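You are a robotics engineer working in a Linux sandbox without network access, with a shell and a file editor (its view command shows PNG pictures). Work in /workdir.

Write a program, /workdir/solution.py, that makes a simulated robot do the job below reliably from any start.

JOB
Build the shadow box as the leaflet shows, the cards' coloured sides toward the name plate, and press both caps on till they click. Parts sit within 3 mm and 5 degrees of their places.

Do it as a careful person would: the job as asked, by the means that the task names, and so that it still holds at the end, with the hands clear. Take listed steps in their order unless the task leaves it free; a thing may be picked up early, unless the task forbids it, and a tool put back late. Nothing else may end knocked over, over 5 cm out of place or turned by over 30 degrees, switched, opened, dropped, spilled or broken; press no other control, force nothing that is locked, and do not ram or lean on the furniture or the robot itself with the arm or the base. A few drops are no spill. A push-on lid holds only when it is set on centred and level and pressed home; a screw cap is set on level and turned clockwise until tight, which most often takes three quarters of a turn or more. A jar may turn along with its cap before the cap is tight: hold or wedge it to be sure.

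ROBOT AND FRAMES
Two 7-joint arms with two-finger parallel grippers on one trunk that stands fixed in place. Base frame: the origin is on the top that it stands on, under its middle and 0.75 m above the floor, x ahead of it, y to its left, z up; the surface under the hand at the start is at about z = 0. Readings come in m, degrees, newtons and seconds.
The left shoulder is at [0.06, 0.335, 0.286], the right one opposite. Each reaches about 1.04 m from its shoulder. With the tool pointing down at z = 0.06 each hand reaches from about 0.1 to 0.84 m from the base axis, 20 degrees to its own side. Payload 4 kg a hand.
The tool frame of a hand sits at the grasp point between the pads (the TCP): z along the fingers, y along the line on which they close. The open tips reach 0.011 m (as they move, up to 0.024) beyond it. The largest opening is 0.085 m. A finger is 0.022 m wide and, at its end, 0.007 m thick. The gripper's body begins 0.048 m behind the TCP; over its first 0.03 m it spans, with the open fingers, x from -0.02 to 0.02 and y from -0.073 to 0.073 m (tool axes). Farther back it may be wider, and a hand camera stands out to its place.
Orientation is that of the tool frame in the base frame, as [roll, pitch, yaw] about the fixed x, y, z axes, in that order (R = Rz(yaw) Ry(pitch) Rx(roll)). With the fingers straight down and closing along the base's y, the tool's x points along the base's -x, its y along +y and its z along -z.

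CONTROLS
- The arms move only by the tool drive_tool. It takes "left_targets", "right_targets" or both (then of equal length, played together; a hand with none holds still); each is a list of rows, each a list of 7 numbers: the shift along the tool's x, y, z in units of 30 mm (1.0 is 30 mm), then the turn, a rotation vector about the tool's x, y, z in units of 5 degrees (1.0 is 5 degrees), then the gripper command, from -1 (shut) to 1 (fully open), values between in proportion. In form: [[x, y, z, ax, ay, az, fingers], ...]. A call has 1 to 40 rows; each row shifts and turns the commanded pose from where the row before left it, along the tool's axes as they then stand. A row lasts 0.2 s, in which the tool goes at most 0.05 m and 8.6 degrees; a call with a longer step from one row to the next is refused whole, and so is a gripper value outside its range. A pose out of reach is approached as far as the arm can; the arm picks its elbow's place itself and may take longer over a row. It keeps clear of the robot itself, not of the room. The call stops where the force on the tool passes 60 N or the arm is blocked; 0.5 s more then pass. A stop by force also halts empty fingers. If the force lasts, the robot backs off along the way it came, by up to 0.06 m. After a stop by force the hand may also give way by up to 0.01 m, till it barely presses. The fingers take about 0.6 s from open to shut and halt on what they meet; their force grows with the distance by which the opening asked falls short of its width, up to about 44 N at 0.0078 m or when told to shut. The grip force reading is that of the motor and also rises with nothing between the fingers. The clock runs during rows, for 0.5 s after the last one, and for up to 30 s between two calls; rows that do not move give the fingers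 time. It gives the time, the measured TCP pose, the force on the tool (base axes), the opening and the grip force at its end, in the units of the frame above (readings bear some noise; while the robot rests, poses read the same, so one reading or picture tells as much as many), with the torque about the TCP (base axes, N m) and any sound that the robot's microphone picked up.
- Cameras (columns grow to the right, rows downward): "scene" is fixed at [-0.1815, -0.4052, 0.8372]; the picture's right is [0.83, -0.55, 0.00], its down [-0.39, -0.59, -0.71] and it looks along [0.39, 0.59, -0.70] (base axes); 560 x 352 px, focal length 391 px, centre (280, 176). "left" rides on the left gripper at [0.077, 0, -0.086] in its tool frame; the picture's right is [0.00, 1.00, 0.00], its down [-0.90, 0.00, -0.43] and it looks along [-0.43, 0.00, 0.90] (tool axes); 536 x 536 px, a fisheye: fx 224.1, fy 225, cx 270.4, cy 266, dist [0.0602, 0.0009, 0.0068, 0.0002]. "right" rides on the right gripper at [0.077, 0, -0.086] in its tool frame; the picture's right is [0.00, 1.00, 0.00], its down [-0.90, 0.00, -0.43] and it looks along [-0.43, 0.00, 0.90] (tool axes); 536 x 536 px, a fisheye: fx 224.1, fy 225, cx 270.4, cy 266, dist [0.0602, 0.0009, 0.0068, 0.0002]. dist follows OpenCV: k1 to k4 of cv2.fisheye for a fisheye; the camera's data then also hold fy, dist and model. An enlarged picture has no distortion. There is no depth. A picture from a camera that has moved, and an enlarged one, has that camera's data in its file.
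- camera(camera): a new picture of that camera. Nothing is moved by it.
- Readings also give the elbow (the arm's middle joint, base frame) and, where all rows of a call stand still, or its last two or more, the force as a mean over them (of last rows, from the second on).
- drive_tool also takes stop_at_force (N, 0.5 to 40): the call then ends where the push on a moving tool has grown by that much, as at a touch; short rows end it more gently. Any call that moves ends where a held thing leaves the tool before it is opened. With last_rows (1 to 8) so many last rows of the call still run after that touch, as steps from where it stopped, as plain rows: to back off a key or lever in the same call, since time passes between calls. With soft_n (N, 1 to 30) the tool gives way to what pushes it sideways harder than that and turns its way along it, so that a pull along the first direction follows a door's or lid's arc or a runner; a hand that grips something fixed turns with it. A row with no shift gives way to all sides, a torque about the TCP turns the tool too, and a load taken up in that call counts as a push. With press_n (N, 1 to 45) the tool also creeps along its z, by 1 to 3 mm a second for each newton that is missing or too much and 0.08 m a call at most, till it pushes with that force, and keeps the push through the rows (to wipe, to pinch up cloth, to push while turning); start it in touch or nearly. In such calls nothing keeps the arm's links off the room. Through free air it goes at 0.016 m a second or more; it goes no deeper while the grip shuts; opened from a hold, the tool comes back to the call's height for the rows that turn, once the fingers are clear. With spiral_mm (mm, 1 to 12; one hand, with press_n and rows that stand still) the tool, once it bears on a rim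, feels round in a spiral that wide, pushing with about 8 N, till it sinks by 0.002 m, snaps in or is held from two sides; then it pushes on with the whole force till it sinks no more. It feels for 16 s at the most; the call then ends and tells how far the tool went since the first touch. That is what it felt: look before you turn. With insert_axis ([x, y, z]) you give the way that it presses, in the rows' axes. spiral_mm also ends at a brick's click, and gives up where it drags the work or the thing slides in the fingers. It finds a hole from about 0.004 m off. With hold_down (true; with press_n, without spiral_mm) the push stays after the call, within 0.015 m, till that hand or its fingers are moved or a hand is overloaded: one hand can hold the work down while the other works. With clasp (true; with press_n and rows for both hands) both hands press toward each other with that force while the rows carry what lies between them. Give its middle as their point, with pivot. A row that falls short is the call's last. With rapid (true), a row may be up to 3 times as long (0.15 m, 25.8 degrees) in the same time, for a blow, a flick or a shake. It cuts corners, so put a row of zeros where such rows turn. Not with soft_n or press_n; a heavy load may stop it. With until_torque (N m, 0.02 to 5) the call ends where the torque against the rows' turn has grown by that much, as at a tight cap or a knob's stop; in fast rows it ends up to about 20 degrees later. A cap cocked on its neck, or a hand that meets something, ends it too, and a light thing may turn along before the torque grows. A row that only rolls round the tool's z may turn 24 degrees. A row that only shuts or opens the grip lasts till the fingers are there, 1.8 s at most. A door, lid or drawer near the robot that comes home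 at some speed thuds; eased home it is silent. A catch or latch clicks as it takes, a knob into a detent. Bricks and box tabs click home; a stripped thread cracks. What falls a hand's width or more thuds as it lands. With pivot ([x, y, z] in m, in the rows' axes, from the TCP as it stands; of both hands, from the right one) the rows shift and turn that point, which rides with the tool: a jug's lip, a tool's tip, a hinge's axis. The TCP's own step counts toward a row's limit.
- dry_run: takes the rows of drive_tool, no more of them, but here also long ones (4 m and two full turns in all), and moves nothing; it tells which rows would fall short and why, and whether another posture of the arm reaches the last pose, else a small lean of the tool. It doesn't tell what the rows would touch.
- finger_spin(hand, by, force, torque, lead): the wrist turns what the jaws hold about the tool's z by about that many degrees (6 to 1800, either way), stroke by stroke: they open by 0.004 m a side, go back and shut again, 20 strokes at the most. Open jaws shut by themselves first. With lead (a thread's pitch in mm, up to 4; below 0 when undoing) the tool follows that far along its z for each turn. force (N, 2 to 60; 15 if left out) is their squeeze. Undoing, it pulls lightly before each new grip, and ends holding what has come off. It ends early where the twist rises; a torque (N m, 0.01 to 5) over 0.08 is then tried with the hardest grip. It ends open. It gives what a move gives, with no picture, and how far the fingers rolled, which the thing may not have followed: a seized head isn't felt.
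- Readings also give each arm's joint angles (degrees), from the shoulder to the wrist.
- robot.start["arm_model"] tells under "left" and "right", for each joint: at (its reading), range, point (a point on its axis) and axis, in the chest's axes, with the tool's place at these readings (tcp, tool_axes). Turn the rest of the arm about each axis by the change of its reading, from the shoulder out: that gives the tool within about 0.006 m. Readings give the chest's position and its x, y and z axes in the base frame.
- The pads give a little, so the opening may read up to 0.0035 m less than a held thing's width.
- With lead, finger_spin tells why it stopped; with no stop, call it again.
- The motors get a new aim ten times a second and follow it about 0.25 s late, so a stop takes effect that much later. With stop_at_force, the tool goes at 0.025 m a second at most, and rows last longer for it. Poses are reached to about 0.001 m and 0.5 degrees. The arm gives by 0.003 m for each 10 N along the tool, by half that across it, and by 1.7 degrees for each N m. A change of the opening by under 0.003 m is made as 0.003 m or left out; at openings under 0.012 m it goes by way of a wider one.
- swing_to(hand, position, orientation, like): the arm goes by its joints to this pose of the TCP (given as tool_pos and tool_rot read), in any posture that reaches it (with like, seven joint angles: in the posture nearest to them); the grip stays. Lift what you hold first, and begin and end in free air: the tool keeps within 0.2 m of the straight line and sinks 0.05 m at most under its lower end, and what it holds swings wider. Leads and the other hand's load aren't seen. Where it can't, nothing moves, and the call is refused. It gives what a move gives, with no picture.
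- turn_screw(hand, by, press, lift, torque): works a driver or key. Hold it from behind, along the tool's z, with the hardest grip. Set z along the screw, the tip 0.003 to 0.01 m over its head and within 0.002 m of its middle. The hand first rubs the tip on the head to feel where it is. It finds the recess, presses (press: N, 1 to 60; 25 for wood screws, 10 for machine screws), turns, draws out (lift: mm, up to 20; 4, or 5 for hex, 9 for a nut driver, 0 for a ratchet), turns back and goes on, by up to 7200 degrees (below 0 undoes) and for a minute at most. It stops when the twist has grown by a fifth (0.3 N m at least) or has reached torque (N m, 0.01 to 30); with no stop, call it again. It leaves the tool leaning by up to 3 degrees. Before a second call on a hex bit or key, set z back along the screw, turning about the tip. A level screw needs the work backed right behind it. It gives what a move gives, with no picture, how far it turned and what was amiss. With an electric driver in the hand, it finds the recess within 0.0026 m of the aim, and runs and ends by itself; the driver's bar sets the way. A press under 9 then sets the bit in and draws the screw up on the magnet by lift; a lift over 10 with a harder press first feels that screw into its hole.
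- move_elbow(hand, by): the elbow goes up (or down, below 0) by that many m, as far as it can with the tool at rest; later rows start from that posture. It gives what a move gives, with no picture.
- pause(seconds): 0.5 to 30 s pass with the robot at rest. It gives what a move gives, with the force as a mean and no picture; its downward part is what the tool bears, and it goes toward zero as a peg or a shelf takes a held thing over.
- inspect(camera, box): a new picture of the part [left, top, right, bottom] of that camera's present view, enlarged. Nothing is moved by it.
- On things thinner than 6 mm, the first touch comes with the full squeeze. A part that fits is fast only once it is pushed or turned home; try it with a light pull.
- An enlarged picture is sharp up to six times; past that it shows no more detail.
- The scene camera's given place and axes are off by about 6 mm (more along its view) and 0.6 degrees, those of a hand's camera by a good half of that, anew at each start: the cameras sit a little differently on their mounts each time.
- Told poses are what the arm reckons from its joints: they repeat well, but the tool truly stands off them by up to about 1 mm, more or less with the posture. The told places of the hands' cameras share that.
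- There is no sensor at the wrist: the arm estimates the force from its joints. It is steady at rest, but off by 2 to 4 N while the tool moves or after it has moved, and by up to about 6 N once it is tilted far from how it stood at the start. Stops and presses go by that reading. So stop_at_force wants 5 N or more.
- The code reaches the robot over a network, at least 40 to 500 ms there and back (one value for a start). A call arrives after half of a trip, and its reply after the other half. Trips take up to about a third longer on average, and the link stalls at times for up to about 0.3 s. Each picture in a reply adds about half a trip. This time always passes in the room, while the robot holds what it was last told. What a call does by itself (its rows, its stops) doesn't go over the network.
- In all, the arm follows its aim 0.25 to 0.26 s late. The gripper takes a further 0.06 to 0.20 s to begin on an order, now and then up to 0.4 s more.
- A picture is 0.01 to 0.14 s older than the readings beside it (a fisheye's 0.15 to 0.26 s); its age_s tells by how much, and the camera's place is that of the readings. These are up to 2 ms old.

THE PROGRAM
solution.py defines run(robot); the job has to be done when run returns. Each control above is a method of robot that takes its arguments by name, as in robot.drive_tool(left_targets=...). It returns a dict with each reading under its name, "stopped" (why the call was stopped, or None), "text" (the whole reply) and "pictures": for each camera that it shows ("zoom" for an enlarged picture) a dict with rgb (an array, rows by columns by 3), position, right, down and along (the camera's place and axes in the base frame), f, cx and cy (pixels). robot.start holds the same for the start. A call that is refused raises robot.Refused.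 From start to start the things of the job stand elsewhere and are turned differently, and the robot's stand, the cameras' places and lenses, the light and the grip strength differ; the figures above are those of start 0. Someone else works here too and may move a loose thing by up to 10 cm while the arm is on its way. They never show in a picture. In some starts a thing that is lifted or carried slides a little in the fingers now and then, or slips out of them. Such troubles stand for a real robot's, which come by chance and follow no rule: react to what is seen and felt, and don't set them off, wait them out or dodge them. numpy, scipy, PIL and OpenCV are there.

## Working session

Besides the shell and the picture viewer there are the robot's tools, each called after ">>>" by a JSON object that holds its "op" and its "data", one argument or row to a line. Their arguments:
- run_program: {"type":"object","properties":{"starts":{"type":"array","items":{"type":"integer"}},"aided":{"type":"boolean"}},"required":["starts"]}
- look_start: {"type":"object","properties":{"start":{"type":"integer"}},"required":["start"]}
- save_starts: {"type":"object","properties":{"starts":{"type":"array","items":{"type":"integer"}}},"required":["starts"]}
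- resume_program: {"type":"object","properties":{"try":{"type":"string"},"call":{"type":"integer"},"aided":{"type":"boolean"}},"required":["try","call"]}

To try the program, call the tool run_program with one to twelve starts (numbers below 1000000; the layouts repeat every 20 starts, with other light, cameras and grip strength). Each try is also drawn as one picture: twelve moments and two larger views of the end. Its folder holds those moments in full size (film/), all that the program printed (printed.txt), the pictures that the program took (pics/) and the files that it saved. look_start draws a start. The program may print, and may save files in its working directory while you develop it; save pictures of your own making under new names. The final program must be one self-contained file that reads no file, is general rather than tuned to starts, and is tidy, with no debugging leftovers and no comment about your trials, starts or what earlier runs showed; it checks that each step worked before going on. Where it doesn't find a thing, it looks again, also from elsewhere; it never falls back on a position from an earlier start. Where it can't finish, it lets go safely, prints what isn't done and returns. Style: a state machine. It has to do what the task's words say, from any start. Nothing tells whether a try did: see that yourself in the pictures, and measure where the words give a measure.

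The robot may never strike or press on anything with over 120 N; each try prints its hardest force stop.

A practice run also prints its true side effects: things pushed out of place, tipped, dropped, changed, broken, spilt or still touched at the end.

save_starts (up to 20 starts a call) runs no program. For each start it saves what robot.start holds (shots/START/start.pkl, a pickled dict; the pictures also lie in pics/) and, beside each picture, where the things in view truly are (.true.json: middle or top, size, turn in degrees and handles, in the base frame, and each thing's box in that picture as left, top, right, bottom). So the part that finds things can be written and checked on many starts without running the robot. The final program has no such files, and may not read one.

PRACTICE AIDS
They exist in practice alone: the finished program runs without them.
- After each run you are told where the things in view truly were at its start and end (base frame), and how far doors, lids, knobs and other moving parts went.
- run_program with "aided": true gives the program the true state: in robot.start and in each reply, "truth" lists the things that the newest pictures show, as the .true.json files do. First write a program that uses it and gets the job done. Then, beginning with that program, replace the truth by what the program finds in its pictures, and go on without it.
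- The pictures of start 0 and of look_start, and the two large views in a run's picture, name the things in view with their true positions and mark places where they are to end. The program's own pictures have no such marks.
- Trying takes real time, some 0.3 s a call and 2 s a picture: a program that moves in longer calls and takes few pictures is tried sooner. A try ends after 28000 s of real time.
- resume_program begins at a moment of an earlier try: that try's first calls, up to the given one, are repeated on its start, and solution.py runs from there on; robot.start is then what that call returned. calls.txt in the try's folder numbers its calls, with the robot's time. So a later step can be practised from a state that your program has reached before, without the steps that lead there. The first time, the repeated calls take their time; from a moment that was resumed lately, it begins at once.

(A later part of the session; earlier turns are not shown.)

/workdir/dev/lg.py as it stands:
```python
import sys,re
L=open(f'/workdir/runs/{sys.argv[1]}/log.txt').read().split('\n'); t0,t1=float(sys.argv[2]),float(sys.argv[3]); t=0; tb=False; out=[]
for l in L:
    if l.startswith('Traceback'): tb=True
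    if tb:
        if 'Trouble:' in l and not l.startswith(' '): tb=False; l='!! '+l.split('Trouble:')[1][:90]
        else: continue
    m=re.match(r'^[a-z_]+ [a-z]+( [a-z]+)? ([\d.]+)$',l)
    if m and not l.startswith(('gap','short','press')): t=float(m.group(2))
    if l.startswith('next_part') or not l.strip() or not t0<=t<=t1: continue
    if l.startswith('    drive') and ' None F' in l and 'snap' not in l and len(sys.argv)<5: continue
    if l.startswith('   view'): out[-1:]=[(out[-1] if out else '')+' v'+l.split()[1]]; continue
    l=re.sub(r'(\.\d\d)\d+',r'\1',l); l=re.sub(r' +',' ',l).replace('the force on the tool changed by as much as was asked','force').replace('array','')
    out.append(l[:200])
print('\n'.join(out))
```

View /tmp/m.png

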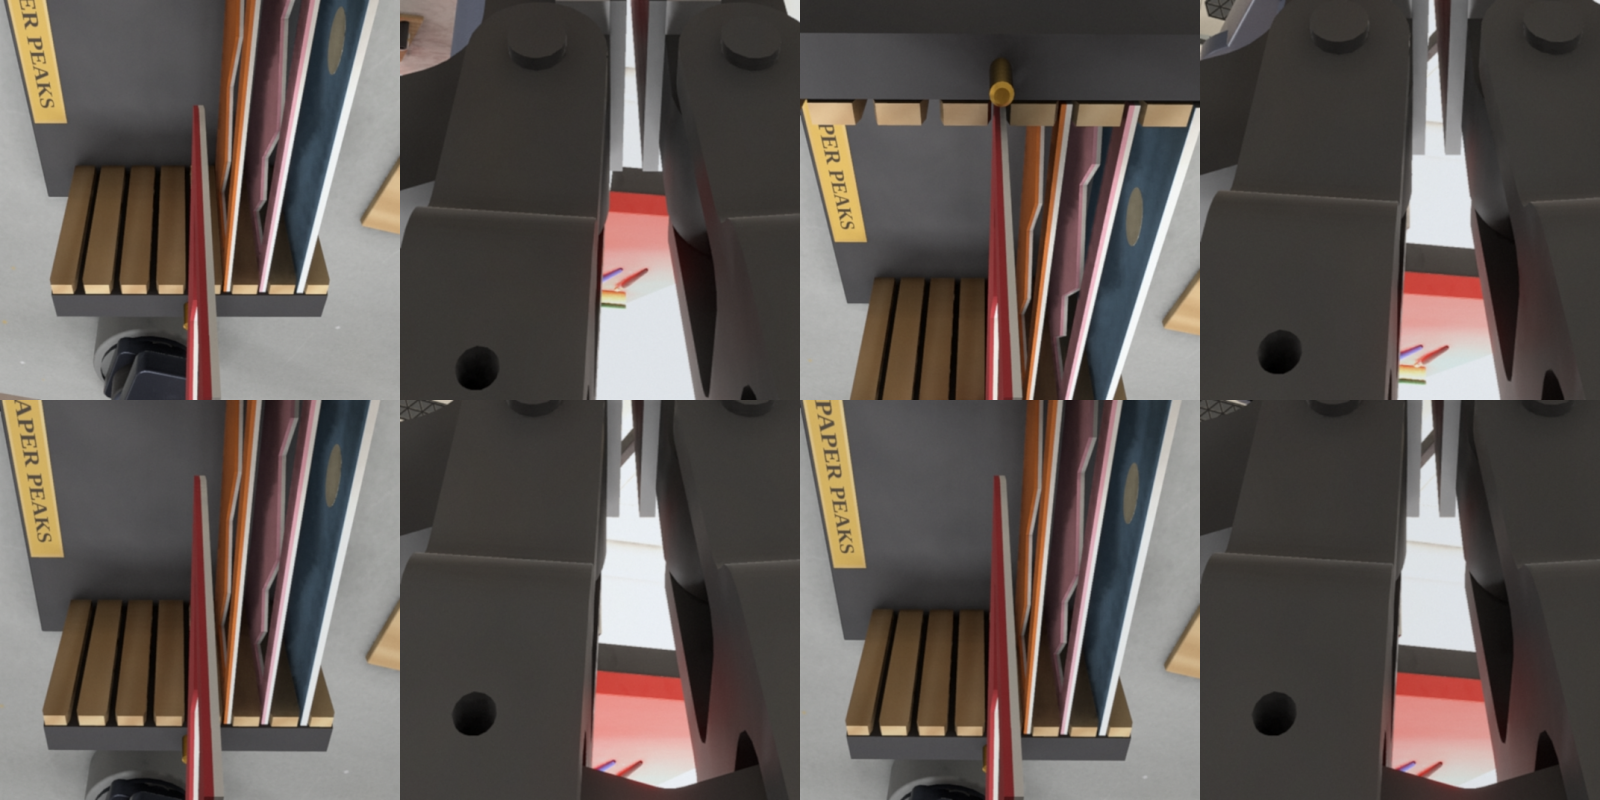

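```bash
cd /workdir; python dev/lg.py 017_start1 165 420 | cut -c1-150 | grep -v "^carry\|^draw\|^frame\|^gap\|^let_go\|card read\|make_plans" | head -90
```

```text
line_up pink card 172.1 v31
card held [-0.12 0.18 0.8 -0.05 0.78 -0.04] [ True True False] 0.99 bottom [-1.53 0.04 0.1 ]
insert_card pink card 174.5
short -0.10 v34 v35
card held [-0. 0. 0. -0.05 -0.03 -0.04] [ True False] 0.97 bottom [ 0.06 -0.13 0.03]
short 0.83
check_seat pink card 188.1 v36
card seen [-0. 0.99 0.83 -0. 0. 0.05] [ True]
reach orange card 188.1
pick orange card 196.3 v37
card seen [ 0.42 0.27 0.12 -0. 0.06 0.07] [ True True]
 drive left {} stopped in row 3 (left hand): the held thing left the tool; the commanded pose is now the F [-1.1 0. 2.1] gap 0.0 err [-0.08 0.35 -0.61
!! the left hand was stopped: stopped in row 3 (left hand): the held thing left the tool; th
look_again orange card 205.2
find_cards orange card 208.9 v38 v39 v40
edge [ -1. -106.66 0. 0. 0. -0.2 ] [4.19 1.48 1.52 0.17 2.54 2.54 0.37] v41
edge [-0.18 0.84 0. 0. 0. -0.2 ] [2.25 3.57 3.45 3.83 3.87 3.87 1.58] v42
edge [ -1. -70.66 0. 0. 0. -0.2 ] [2.94 2.94 2.94 2.94 2.94 0.25 0.92] v43
edge [ 0.94 37.78 0. 0. 0. -0.38] [1.8 4.53 0.67 3.71 5. 4.84 2.54] v44
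edge [ 0.5 73.09 0. 0. 0. -0.2 ] [5. 4.73 3.13 4.56 0.26 4.9 1.31] v45
edge [-2.19 66.21 15.78 22. -0.63 -0.33] [4.19 3.13 3.13 3.13 0.45 3.13 3.13]
reach orange card 213.7
pick orange card 226.3 v46
card seen [ 0.64 0. 0.18 -0. 0.09 0.06] [ True True]
line_up orange card 239.4 v47
card held [ 0.36 0.07 -1.23 -0.01 -6.9 0.03] [ True True False] 1.0 bottom [12.33 0.07 5.72]
insert_card orange card 241.9
short -0.41 v50 v51
card held [ 0.4 0.03 -2.65 0.02 -3.16 -0.05] [ True True] 0.75 bottom [6.05 0.02 0.36]
!! it catches on the mouth of its slot
line_up orange card 249.1 v52
card held [-0.59 0.1 1.67 -0. 3.03 0.01] [ True True True] 0.98 bottom [-6.29 0.11 -0.93]
insert_card orange card 251.4
short -0.60 v55 v56
card held [ 0.34 0.01 -2.21 0.03 -2.8 -0.05] [ True True] 0.78 bottom [5.42 0.02 0.43]
!! it catches on the mouth of its slot
line_up orange card 258.7 v57
card held [ 0.01 0.15 -0.09 -0.01 0.07 -0.04] [False True True] 0.84 bottom [-0.12 0.1 -0.15]
insert_card orange card 261.2
short 0.85 v60 v61
card held [ 0. 0.03 -0.05 -0.16 -0.54 -0.01] [ True True] 0.85 bottom [ 1.02 -0.27 0.45]
 drive left {'stop_at_force': 7} stopped in row 4 (left hand): force; the c F [-0.2 0.6 0.8] gap 0.00 err [ -5.85 0.62 -39.43 0.19 0.25 0.05] 
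short 40.15
short 2.57
check_seat orange card 276.3 v62
card seen [-0.01 -0.07 1.23 0. 0. -0.01] [ True]
reach red card 276.3
pick red card 283.4 v63
card seen [ 0.36 0.2 0.1 -0. 0.05 0.14] [ True True]
line_up red card 295.9 v64
card held [-0.87 0.16 -1.33 -0.02 1.01 -0.06] [ True True True] 0.97 bottom [-2.68 0.05 -2.52]
insert_card red card 298.4
short 0.60 v67 v68
card held [-0.01 -0.03 0.05 -0.01 -0.05 0.05] [ True True] 0.95 bottom [0.09 0.01 0.11]
short 0.48
check_seat red card 313.4 v69
card seen [-0. 0. 0.16 -0. 0. 0.17] [ True]
reach purple card 313.4
pick purple card 322.0 v70
card seen [-0.48 -0.1 0.24 -0. 0.11 0.06] [ True True]
line_up purple card 338.1 v71
card held [-0.13 0.18 0.89 -0.02 0.69 -0.05] [ True True False] 0.99 bottom [-1.38 0.09 0.27]
insert_card purple card 340.7
 drive left {'stop_at_force': 7} stopped in row 4 (left hand): force; the c F [-1.5 -0.2 3.9] gap 0.00 err [ 0.56 -0.14 -15.36 -0.37 -0.01 0.16] 
short 14.91
!! it catches on the mouth of its slot
line_up purple card 347.6 v74
card held [-1.39 0.15 -7.02 -0.02 -4.43 -0.02] [ True True True] 0.98 bottom [ 6.37 0.1 -2.72]
insert_card purple card 350.1
short 0.51 v77 v78
card held [-0.01 0.02 0.06 0.03 -0.05 -0.05] [ True True] 0.96 bottom [0.08 0.04 0.1 ]
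short -0.84
check_seat purple card 363.7 v79
card seen [-0.01 0.62 0.54 0. 0. -0.08] [ True]
reach teal card 363.7
pick teal card 371.7 v80
card seen [ 0.31 -0.03 0.04 -0. 0.02 0.15] [ True True]
line_up teal card 385.3 v81
card held [-0.04 0.16 0.19 -0.04 0.73 -0.03] [ True True False] 1.0 bottom [-1.35 0.07 -0.46]
insert_card teal card 387.8
short -0.29 v84 v85
card held [ 0. -0.04 -0. 0.02 0.02 0.03] [ True False] 0.92 bottom [-0.04 0.03 -0.02]
short 0.60
check_seat teal card 403.7 v86
card seen [-0. 0.06 0.01 0. 0. -0.08] [ True]
reach gold card 403.7
pick gold card 412.3 v87
card seen [-0.22 0.37 -0.02 0. -0.01 0.07] [ True True]
```

```bash
cd /workdir && wc -l src/*.py dev/*.py
```

```text
   100 src/10_geometry.py
   141 src/20_view.py
   109 src/30_edges.py
    77 src/40_parts.py
   208 src/42_cards.py
   108 src/45_parts.py
    81 src/50_arm.py
   253 src/55_hand.py
    85 src/58_plan.py
   191 src/59_kinds.py
   416 src/60_job.py
    65 dev/base.py
    34 dev/debug.py
     4 dev/ed.py
    27 dev/exp1.py
    19 dev/exp2.py
     8 dev/exp3.py
     7 dev/exp4.py
    34 dev/exp5.py
    15 dev/geo1.py
    39 dev/geo2.py
    12 dev/geo3.py
    17 dev/geo4.py
    47 dev/geo5.py
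    15 dev/lg.py
  1771 dev/lib.py
     9 dev/mosaic.py
     7 dev/show.py
    65 dev/smoke.py
    21 dev/t_cap.py
    28 dev/t_cardplan.py
    15 dev/t_col.py
     9 dev/t_entry.py
    16 dev/t_gold.py
    16 dev/t_held.py
    25 dev/t_plan.py
    24 dev/t_roof.py
    16 dev/t_search.py
    10 dev/t_stand.py
    16 dev/t_survey.py
    21 dev/t_trace.py
    49 dev/util.py
  4230 total
```

```bash
cd /workdir && cat src/0*.py src/10_geometry.py src/20_view.py src/30_edges.py 2>/dev/null
```

```text
import contextlib
import itertools

import cv2
import numpy as np
from scipy import ndimage
from scipy.optimize import least_squares, linear_sum_assignment
from scipy.spatial.transform import Rotation

MM = 0.001
DEG = np.pi / 180
X, Y, Z = np.eye(3)


# ------------------------------------------------------------------ geometry

def pose(rotation=None, position=(0, 0, 0)):
    T = np.eye(4)
    if rotation is not None:
        T[:3, :3] = rotation
    T[:3, 3] = position
    return T


def shift(x=0.0, y=0.0, z=0.0):
    return pose(None, (x, y, z))


def turn(axis, angle):
    return pose(cv2.Rodrigues(np.asarray(axis, float) * angle)[0])


def twist(v):
    """The pose made of a shift v[:3] and a rotation vector v[3:]."""
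    return pose(cv2.Rodrigues(np.asarray(v[3:], float))[0], v[:3])


def untwist(T):
    return np.r_[T[:3, 3], Rotation.from_matrix(T[:3, :3]).as_rotvec()]


def inv(T):
    return pose(T[:3, :3].T, -T[:3, :3].T @ T[:3, 3])


def apply(T, points):
    return np.asarray(points, float) @ T[:3, :3].T + T[:3, 3]


def flat(x, y, z, yaw):
    return shift(x, y, z) @ turn(Z, yaw)


def yaw_of(T):
    return np.arctan2(T[1, 0], T[0, 0])


def tilt_of(T):
    return np.arccos(np.clip(T[2, 2], -1, 1))


def levelled(T, z):
    return flat(T[0, 3], T[1, 3], z, yaw_of(T))


def raised(T, height):
    return shift(z=height) @ T


def at_height(T, z):
    return raised(T, z - T[2, 3])


def apart(A, B):
    """Distance and angle between two poses."""
    v = untwist(inv(A) @ B)
    return np.linalg.norm(v[:3]), np.linalg.norm(v[3:])


def between(start, goal, step, turn_step):
    """Evenly spaced poses on the straight way from start to goal, goal included."""
    distance, angle = apart(start, goal)
    count = int(max(1, np.ceil(distance / step), np.ceil(angle / turn_step)))
    v = untwist(inv(start) @ goal)
    return [start @ twist(v * (i + 1) / count) for i in range(count)]


def wrap(angle):
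    return (angle + np.pi) % (2 * np.pi) - np.pi


def unit(v):
    return v / (np.linalg.norm(v, axis=-1, keepdims=True) + 1e-12)


def box_corners(low, high):
    return np.array([[x, y, z] for x in (low[0], high[0]) for y in (low[1], high[1]) for z in (low[2], high[2])])


FINGERS_DOWN = turn(X, np.pi)


# ------------------------------------------------------------------ pictures

class View:
    """A picture and the camera that took it. For a hand's camera, `tool` and `gap` tell where the fingers are."""

    def __init__(self, picture, camera=None, tool=None, gap=0.0):
        rgb = np.asarray(picture["rgb"], np.float32)
        self.image = np.dstack([rgb, rgb.min(2)])
        axes = np.column_stack([picture["right"], picture["down"], picture["along"]])
        self.pose = pose(Rotation.from_matrix(axes).as_matrix(), picture["position"]) if camera is None else camera
        self.tool, self.gap = tool, gap
        self.focal = np.array([picture["f"], picture.get("fy", picture["f"])])
        self.centre = np.array([picture["cx"], picture["cy"]]) - 0.5
        self.dist = picture.get("dist")
        self.size = np.array(rgb.shape[1::-1])

    @property
    def eye(self):
        return self.pose[:3, 3]

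    def pixels(self, local):
        """Pixels of points given in the camera's axes."""
        if self.dist is None:
            return self.centre + self.focal * local[..., :2] / np.maximum(local[..., 2:], 1e-4)
        radius = np.linalg.norm(local[..., :2], axis=-1, keepdims=True) + 1e-12
        angle = np.arctan2(radius, local[..., 2:])
        bent = angle * (1 + sum(k * angle ** (2 * i + 2) for i, k in enumerate(self.dist)))
        return self.centre + self.focal * local[..., :2] * bent / radius

    def directions(self, pixels):
        """Rays through pixels, in the camera's axes."""
        plane = (np.asarray(pixels, float) - self.centre) / self.focal
        if self.dist is None:
            return unit(np.concatenate([plane, np.ones_like(plane[..., :1])], -1))
        bent = np.linalg.norm(plane, axis=-1, keepdims=True) + 1e-12
        angle = bent
        for _ in range(12):
            angle = (angle + bent / (1 + sum(k * angle ** (2 * i + 2) for i, k in enumerate(self.dist)))) / 2
        return np.concatenate([plane / bent * np.sin(angle), np.cos(angle)], -1)

    def project(self, points):
        return self.pixels(apply(inv(self.pose), points))

    def on_level(self, pixels, z):
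        """Where the rays through pixels meet the height z."""
        rays = self.directions(pixels) @ self.pose[:3, :3].T
        return self.eye + rays * (z - self.eye[2]) / np.minimum(rays[..., 2:], -1e-3)

    def inside(self, pixels, margin=1):
        return np.all((pixels >= margin) & (pixels <= self.size - 1 - margin), axis=-1)

    def sample(self, pixels, image=None):
        image = self.image if image is None else image
        where = [pixels[..., 1], pixels[..., 0]]
        if image.ndim == 2:
            return ndimage.map_coordinates(image, where, order=1, mode="nearest")
        return np.stack([self.sample(pixels, image[..., c]) for c in range(image.shape[2])], -1)

    def colours(self, points):
        return self.sample(self.project(points))[..., :3]

    def shows(self, points):
        """Which points lie within the picture and not behind the hand's own fingers."""
        local = apply(inv(self.pose), points)
        seen = self.inside(self.pixels(local), 3) & (unit(local)[..., 2] > (0.1 if self.dist is None else 0.45))
        if self.tool is not None:
            eye, points = apply(inv(self.tool), self.eye), apply(inv(self.tool), points)
            share = (eye[0] - 13 * MM) / np.maximum(eye[0] - points[..., 0], 1e-6)
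            crossing = eye + (points - eye) * np.minimum(share, 10)[..., None]
            behind_tips = finger_reach(self.gap) + 3 * MM - crossing[..., 2]
            sideways = np.abs(crossing[..., 1])
            beside = sideways > self.gap / 2 + 10 * MM + 0.8 * behind_tips
            through = 1.3 * sideways < self.gap / 2 + 0.15 * np.maximum(behind_tips - 40 * MM, 0)
            seen &= (share > 1) | (behind_tips < 0) | beside | (through & (behind_tips < 74 * MM))
        return seen

    def tones(self):
        """Maps of what the picture's pixels look like, measured against the table's grey."""
        rgb = cv2.GaussianBlur(self.image[..., :3], (0, 0), 0.7)
        brightness = rgb.mean(2)
        plain = (np.ptp(rgb, axis=2) < 0.3 * brightness) & (brightness > 70) & (rgb.max(2) < 250)
        grey = np.median(rgb[plain], 0) if plain.mean() > 0.02 else np.full(3, 170.0)
        red, green, blue = np.moveaxis(rgb / grey, 2, 0) + 0.02
        level = (red + green + blue) / 3
        yellowish = ramp(green / red, 0.62, 0.70) * ramp(green / red, 1.08, 1.0) * ramp(level, 0.2, 0.35)
        vivid = ramp(1 - np.minimum(np.minimum(red, green), blue) / np.maximum(np.maximum(red, green), blue), 0.14, 0.28)
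        white = self.image[..., 3] / grey.mean()
        return {"dark": ramp(level, 0.75, 0.6) * (1 - vivid),
                "pale": ramp(level, 0.6, 0.75) * (1 - vivid),
                "vivid": vivid * ramp(level, 0.1, 0.25),
                "wood": yellowish * ramp(blue / red, 0.86, 0.74),
                "gold": ramp(green / red, 0.62, 0.70) * ramp(green / red, 1.2, 1.1) * ramp(blue / green, 0.72, 0.54),
                "line": ramp(cv2.morphologyEx(white, cv2.MORPH_TOPHAT, np.ones((5, 5))), 0.05, 0.35)}


def ramp(value, zero, one):
    return np.clip((value - zero) / (one - zero), 0, 1)


def finger_reach(gap):
    """How far the fingertips stand beyond the TCP at an opening."""
    return 24 * MM - 13 * MM * (gap / 0.085) ** 2


def around(T, half):
    return T[0, 3] - half, T[0, 3] + half, T[1, 3] - half, T[1, 3] + half


def search(view, layers, yaws, area, count=1, cell=2.5 * MM):
    """The best places for a thing that stands level, as (score, pose) pairs.

    Each layer is (height, tone, weight, rectangles); a rectangle is (x0, x1, y0, y1) in the thing's axes. The score is
    the weighted mean of the tones over the rectangles.
    """
    tones = view.tones()
    xs, ys = np.arange(area[0], area[1], cell), np.arange(area[2], area[3], cell)
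    grid = np.stack(np.meshgrid(xs, ys), -1)
    half = int(max(np.hypot(max(map(abs, r[:2])), max(map(abs, r[2:]))) for layer in layers for r in layer[3]) / cell) + 2
    fine = (np.arange(3 * (2 * half + 1)) - 3 * half - 1) * cell / 3
    plans = []
    for z, tone, weight, rectangles in layers:
        points = np.dstack([grid, np.full(grid.shape[:2], z)])
        plan = np.where(view.shows(points), view.sample(view.project(points), tones[tone]), 0.25)
        stencil = sum(np.outer((fine >= y0) & (fine <= y1), (fine >= x0) & (fine <= x1)) for x0, x1, y0, y1 in rectangles)
        stencil = cv2.resize((stencil > 0).astype(np.float32), (2 * half + 1,) * 2, interpolation=cv2.INTER_AREA)
        plans.append((plan.astype(np.float32), stencil * weight / stencil.sum()))
    best, best_yaw = np.full(grid.shape[:2], -np.inf), np.zeros(grid.shape[:2])
    for yaw in yaws:
        spin = cv2.getRotationMatrix2D((half, half), -np.degrees(yaw), 1)
        score = sum(cv2.filter2D(plan, -1, cv2.warpAffine(stencil, spin, stencil.shape), borderType=cv2.BORDER_CONSTANT)
                    for plan, stencil in plans)
        best_yaw[score > best] = yaw
        best = np.maximum(best, score)
    found = []
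    for _ in range(count):
        row, column = np.unravel_index(best.argmax(), best.shape)
        found.append((best[row, column], flat(xs[column], ys[row], 0, best_yaw[row, column])))
        best[np.linalg.norm(grid - grid[row, column], axis=-1) < 14 * MM] = -np.inf
    return found


# ------------------------------------------------------------------ fitting outlines to pictures

# Colour steps across an edge, as weights on red, green, blue and the least of the three.
DARKER = np.array([-1.0, -1.0, -1.0, 0.0]) / 3
BLUER = np.array([0.0, 0.0, 1.0, 0.0])
LESS_WARM = np.array([-0.7, -0.3, 1.0, 0.0])
LESS_WHITE = np.array([0.0, 0.0, 0.0, -1.0])
ANY_STEP = np.zeros(4)


def edge(start, end, outward, step, spacing=3 * MM, trim=1 * MM):
    """Points on a straight edge, as rows of place, tangent, outward direction and the colour step outward."""
    start, end = np.array(start, float), np.array(end, float)
    length = np.linalg.norm(end - start)
    count = max(2, int((length - 2 * trim) / spacing) + 1)
    places = start + np.outer(np.linspace(trim, length - trim, count), unit(end - start))
    return np.hstack([places, np.tile(np.r_[unit(end - start), outward, step], (count, 1))])


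def ring(centre, radius, step, count=20):
    """Points on a level circle, in the form that `edge` gives."""
    angle = np.arange(count) * 2 * np.pi / count
    outward = np.column_stack([np.cos(angle), np.sin(angle), 0 * angle])
    return np.hstack([centre + radius * outward, np.cross(Z, outward), outward, np.tile(step, (count, 1))])


def box_outline(low, high, eye, step, spacing, trim=1 * MM):
    """The silhouette of a box, in the form that `edge` gives."""
    bounds, axes, edges = np.array([low, high], float), np.eye(3), []
    for along, (i, j) in itertools.product(range(3), itertools.product((0, 1), repeat=2)):
        a, b = (along + 1) % 3, (along + 2) % 3
        normals = (2 * i - 1) * axes[a], (2 * j - 1) * axes[b]
        start = bounds[0, along] * axes[along] + bounds[i, a] * axes[a] + bounds[j, b] * axes[b]
        facing = [normal @ (eye - start) > 0 for normal in normals]
        length = bounds[1, along] - bounds[0, along]
        if facing[0] != facing[1]:
            edges.append(edge(start, start + length * axes[along], normals[facing.index(False)], step,
                              min(spacing, length / 40), min(trim, length / 4)))
    return np.vstack(edges)


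def find_edges(view, T, edges, reach, least=2.5):
    """Searches across each edge point, up to `reach` metres. Gives the pixels found, the normals and a mask."""
    places = apply(T, edges[:, :3])
    pixels = view.project(places)
    tangent = unit(view.project(places + 0.2 * MM * edges[:, 3:6] @ T[:3, :3].T) - pixels)
    normal = tangent[:, ::-1] * [1, -1]
    outward = view.project(places + 0.2 * MM * edges[:, 6:9] @ T[:3, :3].T) - pixels
    normal *= np.where(np.sum(normal * outward, -1) < 0, -1, 1)[:, None]
    span = np.clip(reach * view.focal[0] / np.linalg.norm(places - view.eye, axis=1), 1.5, 40)
    steps = np.arange(-np.ceil(span.max()) - 4, np.ceil(span.max()) + 4.1, 0.5)
    line = pixels[:, None] + steps[:, None] * normal[:, None]
    profile = np.mean([view.sample(line + side * tangent[:, None]) for side in (-1.5, 0, 1.5)], 0)
    slope = 2 * ndimage.gaussian_filter1d(profile, 1.8, axis=1, order=1)
    signed = np.any(edges[:, 9:] != 0, axis=1)[:, None]
    strength = np.where(signed, np.einsum("nsc,nc->ns", slope, edges[:, 9:]), np.sqrt(np.mean(slope ** 2, -1)))
    left, middle, right = strength[:, :-2], strength[:, 1:-1], strength[:, 2:]
    offset = steps[1:-1] / span[:, None]
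    merit = np.where((middle >= left) & (middle > right) & (np.abs(offset) <= 1), middle * (1 - 0.5 * offset ** 2), 0)
    rows, best = np.arange(len(edges)), merit.argmax(1)
    a, b, c = left[rows, best], middle[rows, best], right[rows, best]
    across = steps[best + 1] + 0.25 * np.clip((a - c) / np.minimum(a - 2 * b + c, -1e-6), -1, 1)
    found = pixels + across[:, None] * normal
    return found, normal, (merit[rows, best] > least) & view.inside(found, 3)


def fit_outline(views, outline, start, slack, reaches, hidden=None, least=2.5):
    """Moves a thing from `start` till its outline lies on the pictures' edges.

    outline(eye) gives the edges seen from a place in the thing's axes. slack is the expected error of start along
    and about its own axes, 0 where it is known. hidden(view, points) marks points that can't be seen.
    Gives the pose and the share of its visible outline that was found where it belongs.
    """
    slack = np.array(slack, float)
    free = np.flatnonzero(slack)
    change, share = np.zeros(6), 0.0
    for reach in reaches:
        T, matches, expected = start @ twist(change), [], 0
        for view in views:
            edges = outline(apply(inv(T), view.eye))
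            places = apply(T, edges[:, :3])
            seen = view.shows(places)
            if hidden is not None:
                seen &= ~hidden(view, places)
            if seen.any():
                found, normal, good = find_edges(view, T, edges[seen], reach, least)
                scale = np.linalg.norm(places[seen] - view.eye, axis=1) / view.focal[0]
                matches.append((view, edges[seen][good, :3], found[good], normal[good], scale[good]))
                expected += seen.sum()
        if sum(len(match[1]) for match in matches) < 8:
            return T, 0.0

        def misses(v):
            moved = start @ twist(v)
            return np.concatenate([np.sum((view.project(apply(moved, places)) - found) * normal, -1) * scale
                                   for view, places, found, normal, scale in matches])

        pixel = np.concatenate([match[4] for match in matches])
        tolerance = np.maximum(reach / 4, 0.4 * pixel)
        for _ in range(5):
            miss = misses(change)
            jacobian = np.column_stack([(misses(change + 1e-5 * np.eye(6)[i]) - miss) / 1e-5 for i in free])
            weight = 1 / (1 + (miss / tolerance) ** 2) / (3 * tolerance) ** 2
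            normal_matrix = jacobian.T @ (jacobian * weight[:, None]) + np.diag(slack[free] ** -2)
            change[free] -= np.linalg.solve(normal_matrix, jacobian.T @ (weight * miss) + change[free] / slack[free] ** 2)
        share = np.sum(np.abs(misses(change)) < 2 * tolerance) / expected
    return start @ twist(change), share
```

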